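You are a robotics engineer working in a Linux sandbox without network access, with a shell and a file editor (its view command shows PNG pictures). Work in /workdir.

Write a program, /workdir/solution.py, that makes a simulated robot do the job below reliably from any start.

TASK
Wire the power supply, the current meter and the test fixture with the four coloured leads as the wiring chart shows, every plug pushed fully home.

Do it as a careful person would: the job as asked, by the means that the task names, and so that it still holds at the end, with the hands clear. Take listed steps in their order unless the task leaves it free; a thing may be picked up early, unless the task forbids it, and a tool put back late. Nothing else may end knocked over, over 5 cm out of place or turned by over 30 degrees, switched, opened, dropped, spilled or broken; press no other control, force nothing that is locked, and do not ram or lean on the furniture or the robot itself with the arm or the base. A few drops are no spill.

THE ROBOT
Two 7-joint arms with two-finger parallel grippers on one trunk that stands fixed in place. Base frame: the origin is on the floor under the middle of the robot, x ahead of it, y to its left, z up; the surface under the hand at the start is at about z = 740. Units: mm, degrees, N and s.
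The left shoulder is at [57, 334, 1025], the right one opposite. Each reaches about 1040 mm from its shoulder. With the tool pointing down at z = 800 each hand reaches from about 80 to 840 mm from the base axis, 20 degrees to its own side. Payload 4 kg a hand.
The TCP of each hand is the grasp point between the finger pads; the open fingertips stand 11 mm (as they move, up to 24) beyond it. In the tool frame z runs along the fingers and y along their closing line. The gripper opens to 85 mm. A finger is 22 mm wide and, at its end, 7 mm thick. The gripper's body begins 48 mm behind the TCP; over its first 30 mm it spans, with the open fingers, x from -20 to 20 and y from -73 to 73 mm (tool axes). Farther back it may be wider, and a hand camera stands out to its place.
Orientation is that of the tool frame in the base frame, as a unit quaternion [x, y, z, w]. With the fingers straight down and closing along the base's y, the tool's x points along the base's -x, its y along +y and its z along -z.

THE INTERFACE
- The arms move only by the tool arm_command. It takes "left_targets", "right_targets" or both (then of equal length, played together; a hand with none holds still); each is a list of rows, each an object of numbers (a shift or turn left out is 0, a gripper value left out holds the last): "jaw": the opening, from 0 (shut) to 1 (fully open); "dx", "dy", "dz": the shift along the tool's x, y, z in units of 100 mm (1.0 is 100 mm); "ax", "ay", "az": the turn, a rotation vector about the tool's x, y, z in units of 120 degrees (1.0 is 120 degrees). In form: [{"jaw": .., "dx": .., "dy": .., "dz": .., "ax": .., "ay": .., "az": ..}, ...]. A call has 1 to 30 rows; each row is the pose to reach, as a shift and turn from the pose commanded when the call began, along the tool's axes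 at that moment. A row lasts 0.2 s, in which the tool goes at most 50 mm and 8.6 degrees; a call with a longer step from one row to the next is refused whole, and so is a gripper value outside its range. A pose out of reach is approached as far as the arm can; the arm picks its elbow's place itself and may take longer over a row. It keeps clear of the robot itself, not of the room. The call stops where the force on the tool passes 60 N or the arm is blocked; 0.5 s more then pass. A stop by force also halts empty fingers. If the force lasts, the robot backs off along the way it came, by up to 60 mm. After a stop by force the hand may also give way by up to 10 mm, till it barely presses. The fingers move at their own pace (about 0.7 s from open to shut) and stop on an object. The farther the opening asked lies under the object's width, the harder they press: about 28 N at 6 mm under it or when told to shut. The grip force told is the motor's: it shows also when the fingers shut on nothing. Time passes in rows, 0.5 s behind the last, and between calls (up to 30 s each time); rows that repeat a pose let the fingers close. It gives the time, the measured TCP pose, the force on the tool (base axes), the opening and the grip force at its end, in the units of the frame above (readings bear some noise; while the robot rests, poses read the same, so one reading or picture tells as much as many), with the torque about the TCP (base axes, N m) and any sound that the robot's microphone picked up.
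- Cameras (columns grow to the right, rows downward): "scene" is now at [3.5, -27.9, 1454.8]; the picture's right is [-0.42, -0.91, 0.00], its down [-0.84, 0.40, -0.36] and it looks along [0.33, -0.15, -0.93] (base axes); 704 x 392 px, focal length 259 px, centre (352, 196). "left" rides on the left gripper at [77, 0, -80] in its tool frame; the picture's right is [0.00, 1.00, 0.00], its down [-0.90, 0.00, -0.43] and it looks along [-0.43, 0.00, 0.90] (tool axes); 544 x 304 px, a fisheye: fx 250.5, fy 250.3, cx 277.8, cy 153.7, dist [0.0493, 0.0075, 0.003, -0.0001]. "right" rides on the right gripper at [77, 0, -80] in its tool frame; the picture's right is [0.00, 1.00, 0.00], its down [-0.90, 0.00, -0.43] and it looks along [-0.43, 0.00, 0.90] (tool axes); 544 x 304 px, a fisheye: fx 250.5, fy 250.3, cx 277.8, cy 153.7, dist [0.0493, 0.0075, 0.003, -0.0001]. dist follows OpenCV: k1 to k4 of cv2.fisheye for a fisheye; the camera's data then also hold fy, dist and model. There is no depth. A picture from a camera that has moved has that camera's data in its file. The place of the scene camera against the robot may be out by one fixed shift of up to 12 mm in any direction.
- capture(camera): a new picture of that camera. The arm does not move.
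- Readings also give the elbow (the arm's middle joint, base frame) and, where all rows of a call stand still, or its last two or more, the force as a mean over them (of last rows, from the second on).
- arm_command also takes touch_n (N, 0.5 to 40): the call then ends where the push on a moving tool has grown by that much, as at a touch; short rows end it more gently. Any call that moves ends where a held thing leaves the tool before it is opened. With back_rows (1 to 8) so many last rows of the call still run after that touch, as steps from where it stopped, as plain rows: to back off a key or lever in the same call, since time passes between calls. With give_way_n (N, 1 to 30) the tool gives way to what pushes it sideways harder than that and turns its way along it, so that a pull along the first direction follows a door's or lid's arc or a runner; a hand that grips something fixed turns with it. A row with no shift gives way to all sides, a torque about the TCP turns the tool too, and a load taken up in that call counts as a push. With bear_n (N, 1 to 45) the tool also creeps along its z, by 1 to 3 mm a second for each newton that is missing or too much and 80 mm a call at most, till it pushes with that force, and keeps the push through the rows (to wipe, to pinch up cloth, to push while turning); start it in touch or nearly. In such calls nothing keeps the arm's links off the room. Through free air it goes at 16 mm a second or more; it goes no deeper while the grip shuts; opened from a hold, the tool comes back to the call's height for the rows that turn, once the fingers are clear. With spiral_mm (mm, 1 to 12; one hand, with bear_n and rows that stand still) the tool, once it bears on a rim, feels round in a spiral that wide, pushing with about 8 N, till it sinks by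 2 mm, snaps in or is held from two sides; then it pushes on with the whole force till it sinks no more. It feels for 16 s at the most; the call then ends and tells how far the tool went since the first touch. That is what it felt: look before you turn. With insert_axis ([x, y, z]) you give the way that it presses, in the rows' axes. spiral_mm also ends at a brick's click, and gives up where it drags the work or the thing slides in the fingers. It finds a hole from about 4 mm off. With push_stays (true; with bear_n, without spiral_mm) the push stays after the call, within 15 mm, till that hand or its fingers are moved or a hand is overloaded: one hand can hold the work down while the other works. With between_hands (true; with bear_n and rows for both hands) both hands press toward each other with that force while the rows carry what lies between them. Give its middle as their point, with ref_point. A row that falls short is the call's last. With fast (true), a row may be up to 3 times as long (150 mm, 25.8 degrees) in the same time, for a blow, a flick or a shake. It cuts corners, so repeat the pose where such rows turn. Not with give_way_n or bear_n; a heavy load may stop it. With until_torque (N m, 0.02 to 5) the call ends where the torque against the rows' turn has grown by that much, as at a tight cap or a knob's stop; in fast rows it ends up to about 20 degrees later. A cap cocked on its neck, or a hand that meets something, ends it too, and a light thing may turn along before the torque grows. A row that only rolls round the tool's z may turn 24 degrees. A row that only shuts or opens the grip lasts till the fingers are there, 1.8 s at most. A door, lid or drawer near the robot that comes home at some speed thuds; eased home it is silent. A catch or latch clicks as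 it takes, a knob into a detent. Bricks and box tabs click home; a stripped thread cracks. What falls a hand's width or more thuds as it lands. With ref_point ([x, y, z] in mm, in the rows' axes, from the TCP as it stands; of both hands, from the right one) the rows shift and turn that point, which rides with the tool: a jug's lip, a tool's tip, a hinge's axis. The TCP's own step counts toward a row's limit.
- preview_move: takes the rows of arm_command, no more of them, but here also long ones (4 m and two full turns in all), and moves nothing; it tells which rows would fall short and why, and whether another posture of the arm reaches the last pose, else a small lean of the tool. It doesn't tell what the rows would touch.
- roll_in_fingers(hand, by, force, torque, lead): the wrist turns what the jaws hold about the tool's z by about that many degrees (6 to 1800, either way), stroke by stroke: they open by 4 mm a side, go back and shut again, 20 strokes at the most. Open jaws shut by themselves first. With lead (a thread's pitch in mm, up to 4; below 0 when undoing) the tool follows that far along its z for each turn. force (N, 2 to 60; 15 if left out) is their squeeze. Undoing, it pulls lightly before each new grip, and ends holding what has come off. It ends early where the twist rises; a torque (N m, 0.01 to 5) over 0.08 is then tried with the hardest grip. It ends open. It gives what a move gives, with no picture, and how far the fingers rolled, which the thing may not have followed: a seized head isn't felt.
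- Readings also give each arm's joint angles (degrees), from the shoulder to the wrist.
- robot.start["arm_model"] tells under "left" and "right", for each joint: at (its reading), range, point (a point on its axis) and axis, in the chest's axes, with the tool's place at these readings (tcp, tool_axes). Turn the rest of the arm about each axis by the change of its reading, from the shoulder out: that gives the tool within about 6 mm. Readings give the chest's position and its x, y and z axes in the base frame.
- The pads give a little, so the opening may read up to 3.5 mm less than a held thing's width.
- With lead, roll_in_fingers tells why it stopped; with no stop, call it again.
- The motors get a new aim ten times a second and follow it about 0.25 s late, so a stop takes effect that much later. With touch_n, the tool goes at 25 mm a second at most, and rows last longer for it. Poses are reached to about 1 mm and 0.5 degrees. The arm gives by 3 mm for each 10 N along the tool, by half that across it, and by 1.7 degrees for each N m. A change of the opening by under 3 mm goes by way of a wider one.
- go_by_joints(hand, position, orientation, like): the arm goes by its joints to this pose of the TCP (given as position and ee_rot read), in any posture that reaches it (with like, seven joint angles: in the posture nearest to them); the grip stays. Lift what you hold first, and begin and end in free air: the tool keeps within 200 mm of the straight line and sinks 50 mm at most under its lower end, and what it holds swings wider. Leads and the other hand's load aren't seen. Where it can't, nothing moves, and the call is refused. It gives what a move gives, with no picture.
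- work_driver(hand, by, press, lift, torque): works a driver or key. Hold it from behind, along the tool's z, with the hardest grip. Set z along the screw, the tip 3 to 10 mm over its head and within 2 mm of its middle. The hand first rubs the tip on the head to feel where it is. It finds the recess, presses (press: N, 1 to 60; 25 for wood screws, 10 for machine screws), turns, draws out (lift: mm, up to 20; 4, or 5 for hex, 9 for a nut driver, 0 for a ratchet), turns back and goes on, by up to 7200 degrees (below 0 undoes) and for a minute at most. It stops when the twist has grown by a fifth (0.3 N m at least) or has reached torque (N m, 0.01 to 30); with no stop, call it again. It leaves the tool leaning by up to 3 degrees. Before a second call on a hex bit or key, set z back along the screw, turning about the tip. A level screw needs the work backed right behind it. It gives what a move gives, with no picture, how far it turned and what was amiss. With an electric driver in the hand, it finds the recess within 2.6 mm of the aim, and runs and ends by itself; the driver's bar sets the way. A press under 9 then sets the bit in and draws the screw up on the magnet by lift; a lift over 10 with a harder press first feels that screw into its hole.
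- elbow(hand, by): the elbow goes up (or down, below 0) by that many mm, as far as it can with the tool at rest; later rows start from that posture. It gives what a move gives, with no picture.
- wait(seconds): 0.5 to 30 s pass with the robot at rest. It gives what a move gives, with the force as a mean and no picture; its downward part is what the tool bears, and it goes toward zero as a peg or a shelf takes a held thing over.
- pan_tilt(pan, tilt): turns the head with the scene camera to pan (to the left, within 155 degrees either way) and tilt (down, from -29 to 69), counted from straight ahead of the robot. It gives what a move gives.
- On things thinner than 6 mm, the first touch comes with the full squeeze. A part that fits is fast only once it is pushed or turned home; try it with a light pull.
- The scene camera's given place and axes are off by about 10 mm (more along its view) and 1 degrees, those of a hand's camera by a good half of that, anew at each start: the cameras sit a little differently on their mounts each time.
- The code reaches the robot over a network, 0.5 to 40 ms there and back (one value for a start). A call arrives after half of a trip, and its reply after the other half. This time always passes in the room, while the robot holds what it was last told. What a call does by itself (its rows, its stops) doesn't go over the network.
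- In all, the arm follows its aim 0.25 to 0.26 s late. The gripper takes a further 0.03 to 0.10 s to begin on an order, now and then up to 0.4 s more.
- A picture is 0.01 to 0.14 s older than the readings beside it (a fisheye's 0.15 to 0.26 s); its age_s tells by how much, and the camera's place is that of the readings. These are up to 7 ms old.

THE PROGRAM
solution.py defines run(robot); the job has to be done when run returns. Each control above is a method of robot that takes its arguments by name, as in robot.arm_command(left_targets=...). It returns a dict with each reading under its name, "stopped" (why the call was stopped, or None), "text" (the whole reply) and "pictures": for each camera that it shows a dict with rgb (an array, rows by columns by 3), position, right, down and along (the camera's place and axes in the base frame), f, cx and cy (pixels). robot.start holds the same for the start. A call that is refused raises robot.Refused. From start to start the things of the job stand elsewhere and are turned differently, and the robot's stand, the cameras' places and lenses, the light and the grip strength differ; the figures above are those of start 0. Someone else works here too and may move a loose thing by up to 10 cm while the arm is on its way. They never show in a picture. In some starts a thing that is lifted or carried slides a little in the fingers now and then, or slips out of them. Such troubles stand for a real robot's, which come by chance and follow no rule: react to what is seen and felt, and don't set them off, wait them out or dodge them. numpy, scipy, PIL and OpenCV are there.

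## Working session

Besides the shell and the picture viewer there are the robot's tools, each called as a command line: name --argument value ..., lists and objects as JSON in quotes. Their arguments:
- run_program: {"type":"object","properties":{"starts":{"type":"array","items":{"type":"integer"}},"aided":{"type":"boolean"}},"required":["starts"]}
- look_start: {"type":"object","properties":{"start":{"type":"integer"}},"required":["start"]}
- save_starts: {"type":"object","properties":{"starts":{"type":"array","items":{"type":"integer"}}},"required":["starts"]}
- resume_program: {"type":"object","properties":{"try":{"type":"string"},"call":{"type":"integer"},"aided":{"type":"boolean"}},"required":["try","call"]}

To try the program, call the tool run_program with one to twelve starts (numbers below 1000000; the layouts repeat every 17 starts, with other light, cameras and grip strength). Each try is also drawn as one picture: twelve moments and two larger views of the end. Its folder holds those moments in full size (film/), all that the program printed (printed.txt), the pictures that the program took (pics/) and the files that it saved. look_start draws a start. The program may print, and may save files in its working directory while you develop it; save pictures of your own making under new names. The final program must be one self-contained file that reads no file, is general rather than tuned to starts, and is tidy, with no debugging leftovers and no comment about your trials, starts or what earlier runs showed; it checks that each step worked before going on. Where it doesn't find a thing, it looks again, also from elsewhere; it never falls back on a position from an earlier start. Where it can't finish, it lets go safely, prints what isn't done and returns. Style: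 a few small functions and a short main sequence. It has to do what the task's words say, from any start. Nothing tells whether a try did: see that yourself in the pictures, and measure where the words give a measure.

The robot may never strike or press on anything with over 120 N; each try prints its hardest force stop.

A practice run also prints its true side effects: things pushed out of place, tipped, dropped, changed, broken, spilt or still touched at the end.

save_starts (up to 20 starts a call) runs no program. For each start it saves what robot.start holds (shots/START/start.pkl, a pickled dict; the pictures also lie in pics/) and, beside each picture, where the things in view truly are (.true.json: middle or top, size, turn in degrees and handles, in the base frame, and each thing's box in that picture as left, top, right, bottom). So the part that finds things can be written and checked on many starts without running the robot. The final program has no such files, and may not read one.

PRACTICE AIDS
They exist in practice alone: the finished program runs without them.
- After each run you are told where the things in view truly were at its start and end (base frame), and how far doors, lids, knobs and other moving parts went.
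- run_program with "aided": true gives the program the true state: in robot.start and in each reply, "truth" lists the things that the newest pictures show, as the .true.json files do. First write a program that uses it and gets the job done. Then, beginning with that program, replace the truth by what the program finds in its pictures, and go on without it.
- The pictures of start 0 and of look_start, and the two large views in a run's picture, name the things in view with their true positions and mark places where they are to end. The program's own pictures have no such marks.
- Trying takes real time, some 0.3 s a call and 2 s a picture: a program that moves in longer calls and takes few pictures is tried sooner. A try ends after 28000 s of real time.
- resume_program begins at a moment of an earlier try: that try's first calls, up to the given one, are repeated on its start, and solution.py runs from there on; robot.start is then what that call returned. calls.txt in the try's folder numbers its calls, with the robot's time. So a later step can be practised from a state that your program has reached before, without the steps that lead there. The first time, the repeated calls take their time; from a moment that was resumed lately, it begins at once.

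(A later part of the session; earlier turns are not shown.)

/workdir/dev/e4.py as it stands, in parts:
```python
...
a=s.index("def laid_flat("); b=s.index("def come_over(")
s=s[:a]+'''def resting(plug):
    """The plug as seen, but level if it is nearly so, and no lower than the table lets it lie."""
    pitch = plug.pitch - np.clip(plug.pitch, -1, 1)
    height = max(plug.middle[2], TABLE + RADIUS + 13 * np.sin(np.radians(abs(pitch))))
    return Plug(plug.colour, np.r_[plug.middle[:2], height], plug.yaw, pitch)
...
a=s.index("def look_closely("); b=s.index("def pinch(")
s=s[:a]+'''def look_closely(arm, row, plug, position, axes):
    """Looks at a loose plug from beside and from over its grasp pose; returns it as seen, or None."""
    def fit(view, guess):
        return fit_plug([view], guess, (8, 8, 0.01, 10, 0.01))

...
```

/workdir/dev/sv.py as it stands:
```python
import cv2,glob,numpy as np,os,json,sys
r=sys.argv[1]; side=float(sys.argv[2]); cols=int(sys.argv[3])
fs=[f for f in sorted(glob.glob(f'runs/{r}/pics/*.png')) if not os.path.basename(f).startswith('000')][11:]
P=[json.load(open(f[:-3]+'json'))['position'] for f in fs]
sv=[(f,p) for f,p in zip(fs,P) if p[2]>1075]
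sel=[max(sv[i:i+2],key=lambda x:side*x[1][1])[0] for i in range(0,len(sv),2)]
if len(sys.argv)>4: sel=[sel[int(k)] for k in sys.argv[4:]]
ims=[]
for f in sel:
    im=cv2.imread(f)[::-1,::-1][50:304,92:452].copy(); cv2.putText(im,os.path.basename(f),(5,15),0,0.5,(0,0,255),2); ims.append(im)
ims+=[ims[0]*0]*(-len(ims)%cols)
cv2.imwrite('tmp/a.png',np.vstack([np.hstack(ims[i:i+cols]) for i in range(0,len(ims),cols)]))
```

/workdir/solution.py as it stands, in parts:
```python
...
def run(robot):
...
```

View /workdir/tmp/b.png

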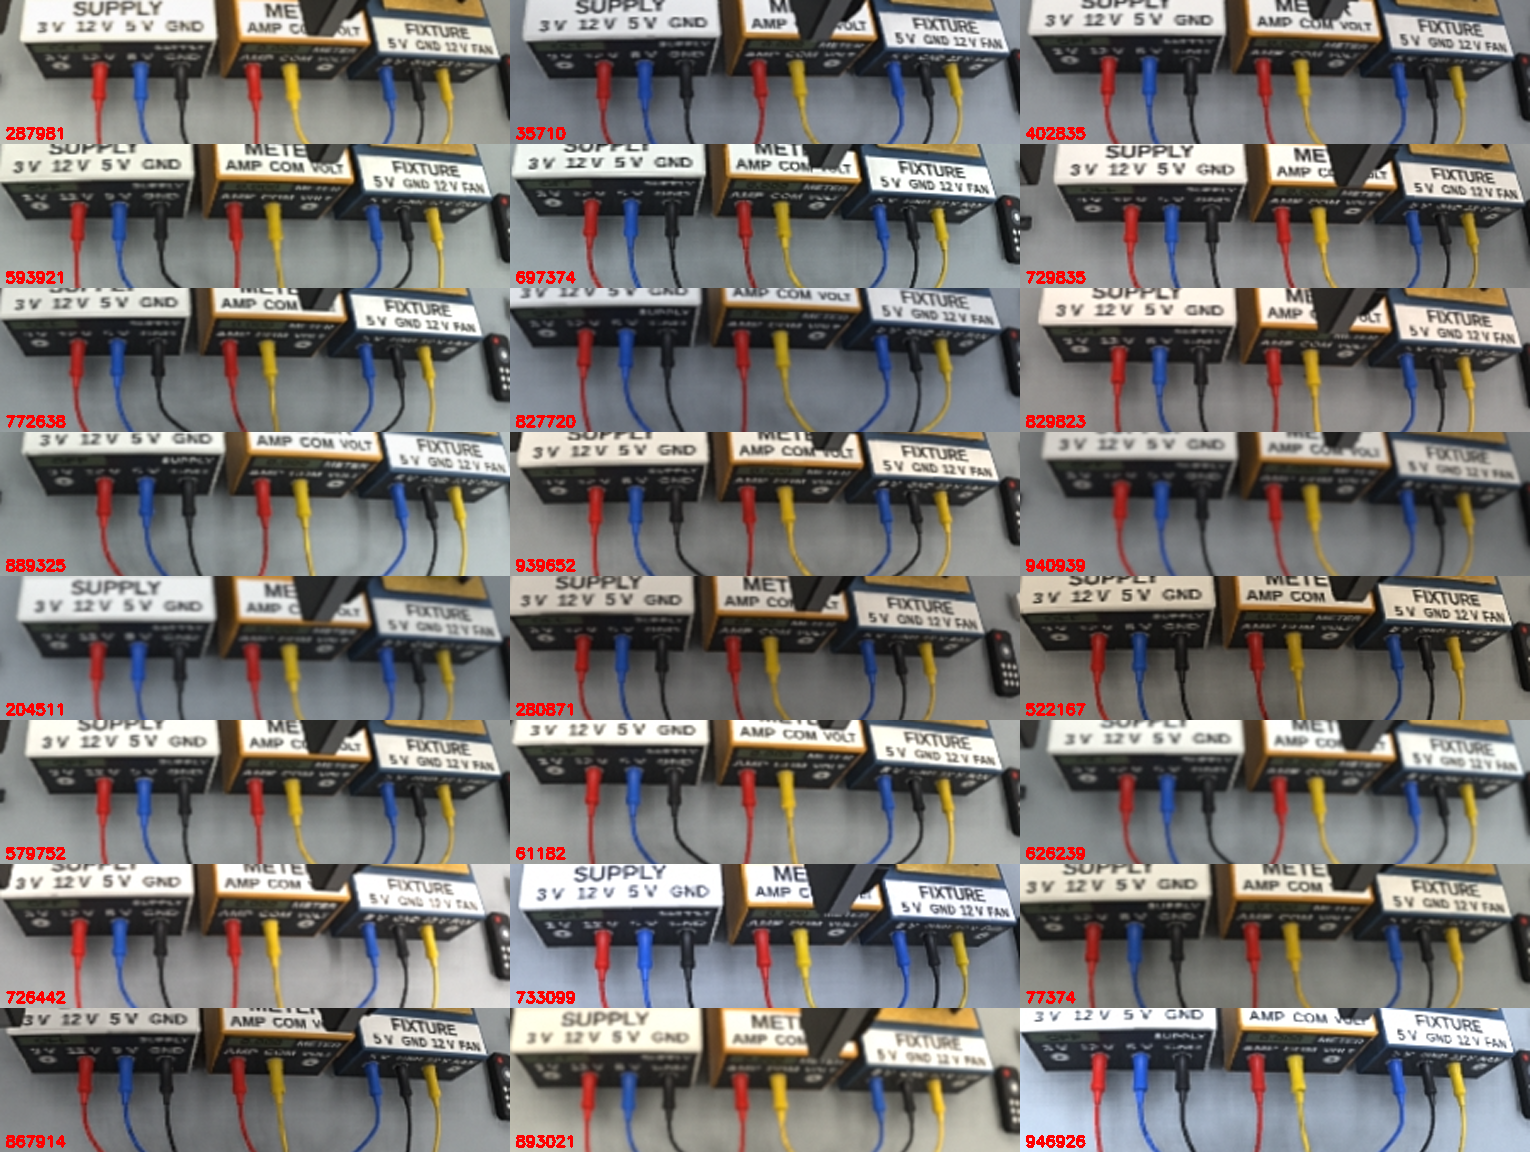

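View /workdir/tmp/a.png

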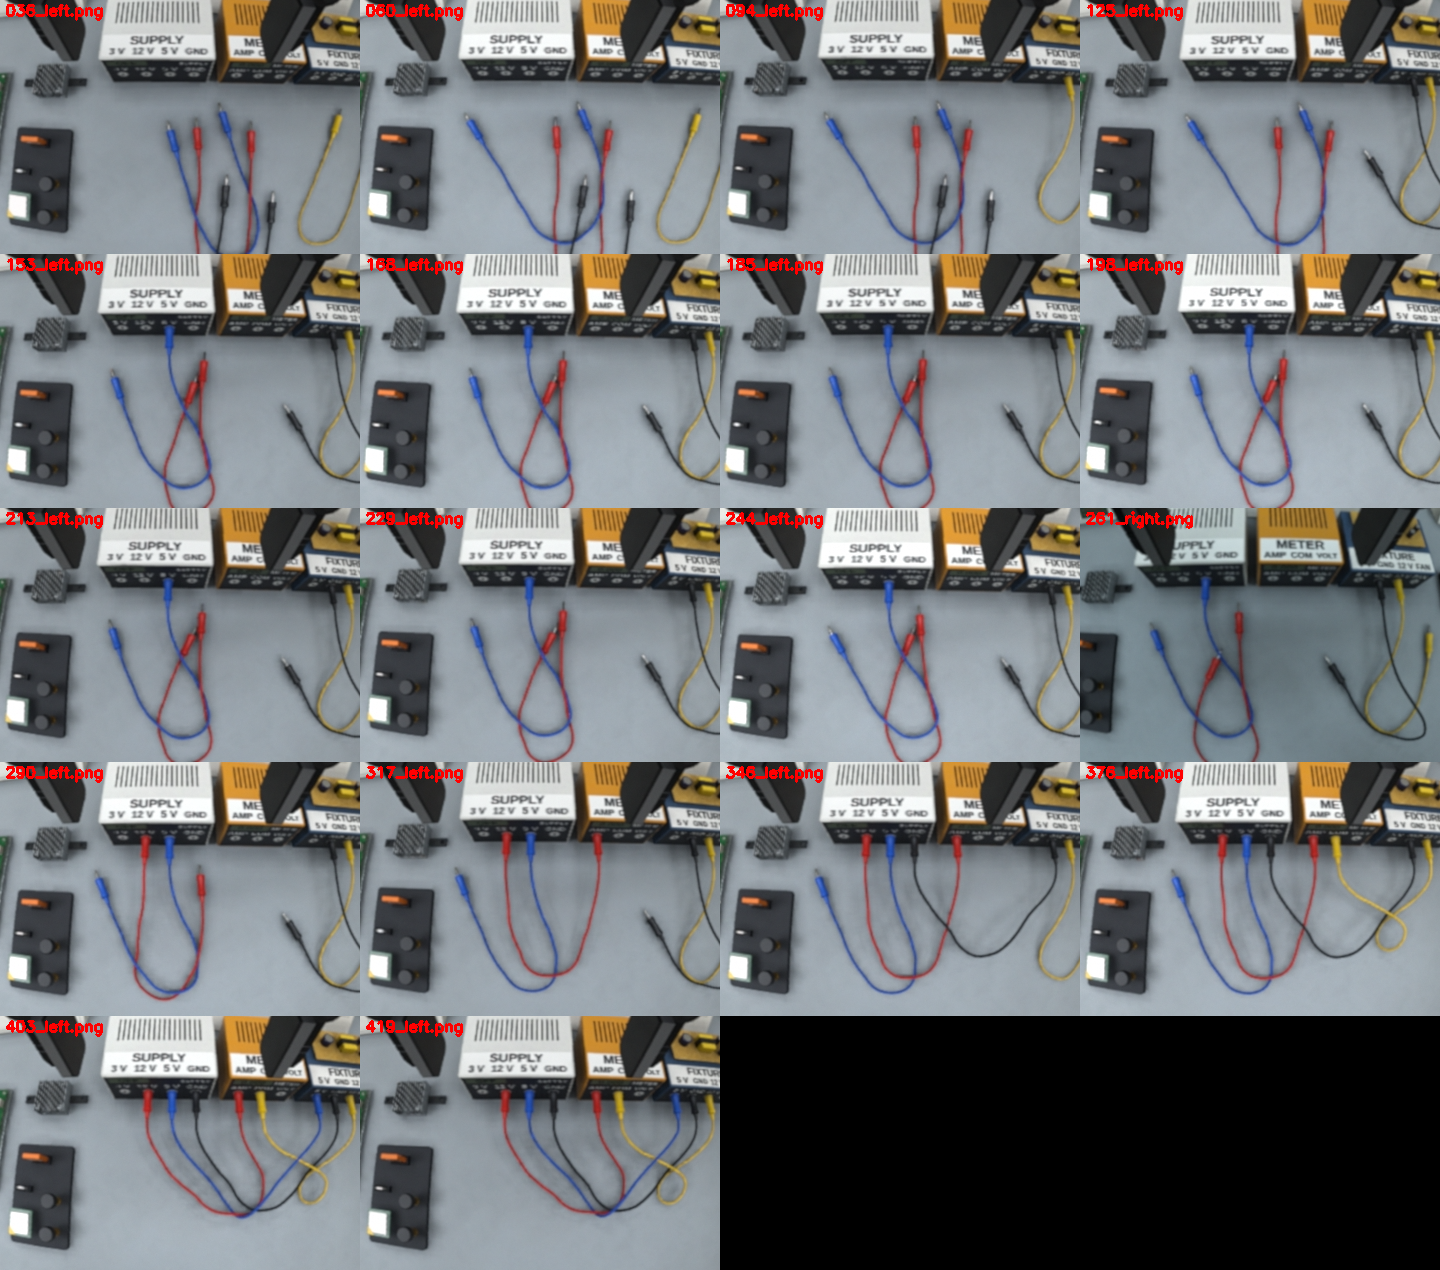

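```bash
cd /workdir && python3 - <<'E'
import subprocess,cv2,numpy as np
rows=[]
for r,side,idx in (('031_start593921',1,[1,2,3,4]),('031_start697374',1,[0,1,2,3]),('031_start729835',-1,[0,1,2,3]),('032_start733099',-1,[0,1,2,3]),('032_start579752',1,[0,1,4,6])):
    subprocess.run(['python3','dev/sv.py',r,str(side),'4']+list(map(str,idx)))
    rows.append(cv2.imread('tmp/a.png'))
cv2.imwrite('tmp/b.png',np.vstack(rows))
E
for r in runs/031_* runs/032_*; do cmp -s $r/solution.py solution.py || echo differs $r; done; cat runs/03[12]_*/printed.txt | sort | uniq -c; grep -nE "open\(|import (os|sys|json|pickle)|truth|time\.sleep" solution.py
```

```text
     24 All four leads are plugged in as the chart shows.
```

View /workdir/tmp/b.png

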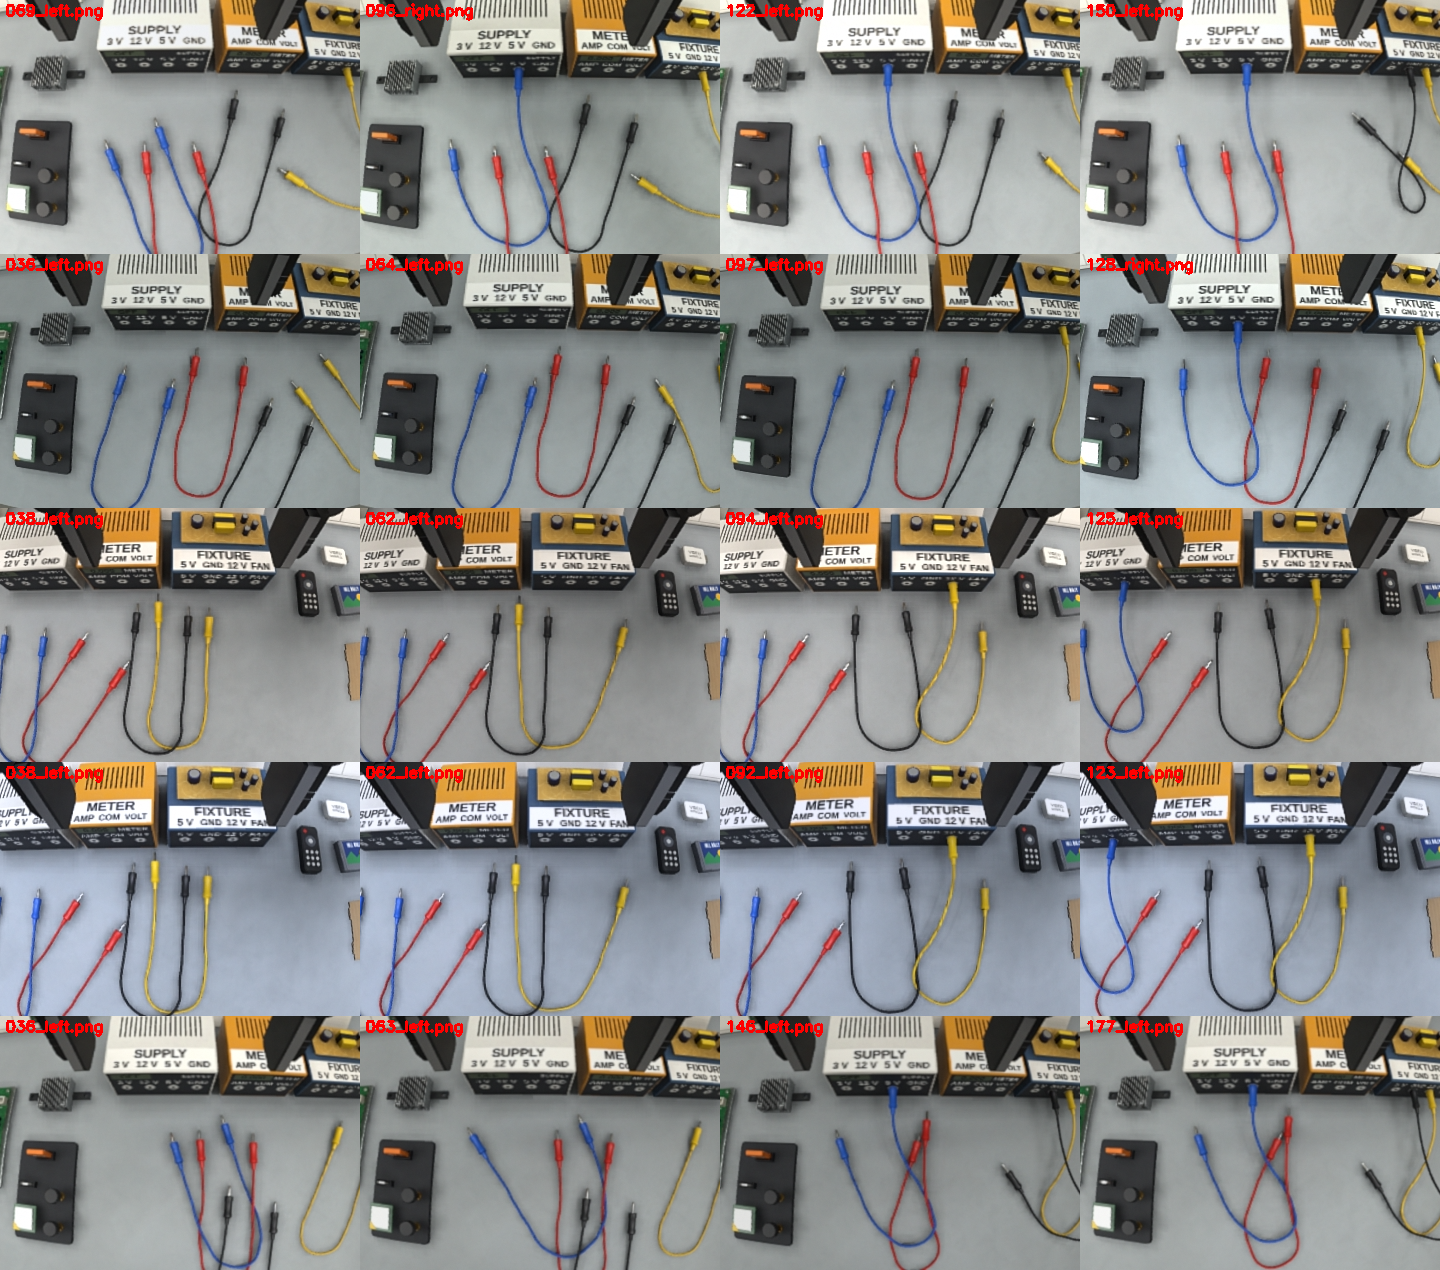

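```bash
cd /workdir && for r in 031_start593921; do awk 'NR>=88 && NR<=116 {printf "%s %.1f(+%.1f) %s\n",$1,$2,$2-p,$4} {p=$2}' runs/$r/calls.txt; done; echo; awk 'NR>=34 && NR<=58 {printf "%s %.1f(+%.1f) %s\n",$1,$2,$2-p,$4} {p=$2}' runs/031_start729835/calls.txt; ls runs/031_start593921/film; python3 dev/sv.py 031_start593921 -1 3 2 3 4
```

```text
88 227.9(+0.1) capture
89 228.9(+1.0) arm_command
90 231.4(+2.5) arm_command
91 232.3(+0.9) arm_command
92 233.0(+0.7) arm_command
93 235.8(+2.8) arm_command
94 241.0(+5.2) arm_command
95 244.3(+3.3) arm_command
96 245.2(+0.9) arm_command
97 246.5(+1.3) arm_command
98 247.7(+1.2) arm_command
99 249.4(+1.7) arm_command
100 249.5(+0.1) capture
101 251.6(+2.1) arm_command
102 251.6(+0.0) capture
103 260.1(+8.5) go_by_joints
104 261.2(+1.1) arm_command
105 261.2(+0.0) capture
106 262.4(+1.2) arm_command
107 264.1(+1.7) arm_command
108 264.1(+0.0) capture
109 265.2(+1.1) arm_command
110 267.7(+2.5) arm_command
111 268.6(+0.9) arm_command
112 271.3(+2.7) arm_command
113 279.0(+7.7) arm_command
114 279.0(+0.0) capture
115 281.8(+2.8) arm_command
116 283.2(+1.4) arm_command

34 93.7(+0.0) capture
35 94.9(+1.2) arm_command
36 96.6(+1.7) arm_command
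37 96.6(+0.0) capture
38 97.6(+1.0) arm_command
39 98.3(+0.7) arm_command
40 99.0(+0.7) arm_command
41 101.5(+2.5) arm_command
42 102.4(+0.9) arm_command
43 103.2(+0.8) arm_command
44 105.9(+2.7) arm_command
45 110.1(+4.2) arm_command
46 113.5(+3.4) arm_command
47 114.4(+0.9) arm_command
48 115.7(+1.3) arm_command
49 116.8(+1.1) arm_command
50 118.5(+1.7) arm_command
51 118.5(+0.0) capture
52 120.5(+2.0) arm_command
53 120.5(+0.0) capture
54 146.1(+25.6) go_by_joints
55 147.2(+1.1) arm_command
56 147.3(+0.1) capture
57 148.4(+1.1) arm_command
58 150.1(+1.7) arm_command
00_0s.png
01_28s.png
02_54s.png
03_113s.png
04_134s.png
05_179s.png
06_228s.png
07_279s.png
08_329s.png
09_413s.png
10_494s.png
11_557s.png
```

View /workdir/tmp/a.png

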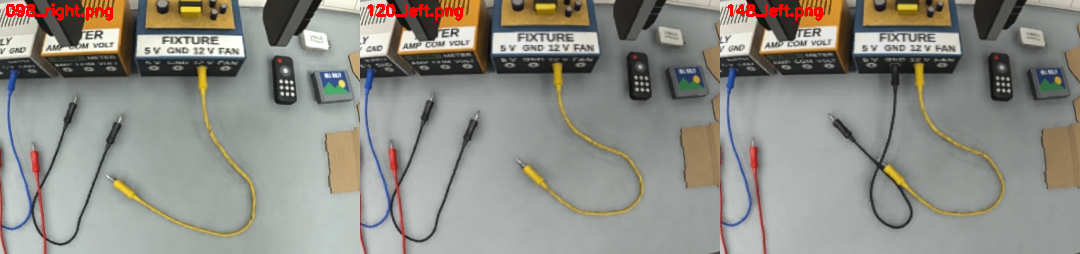

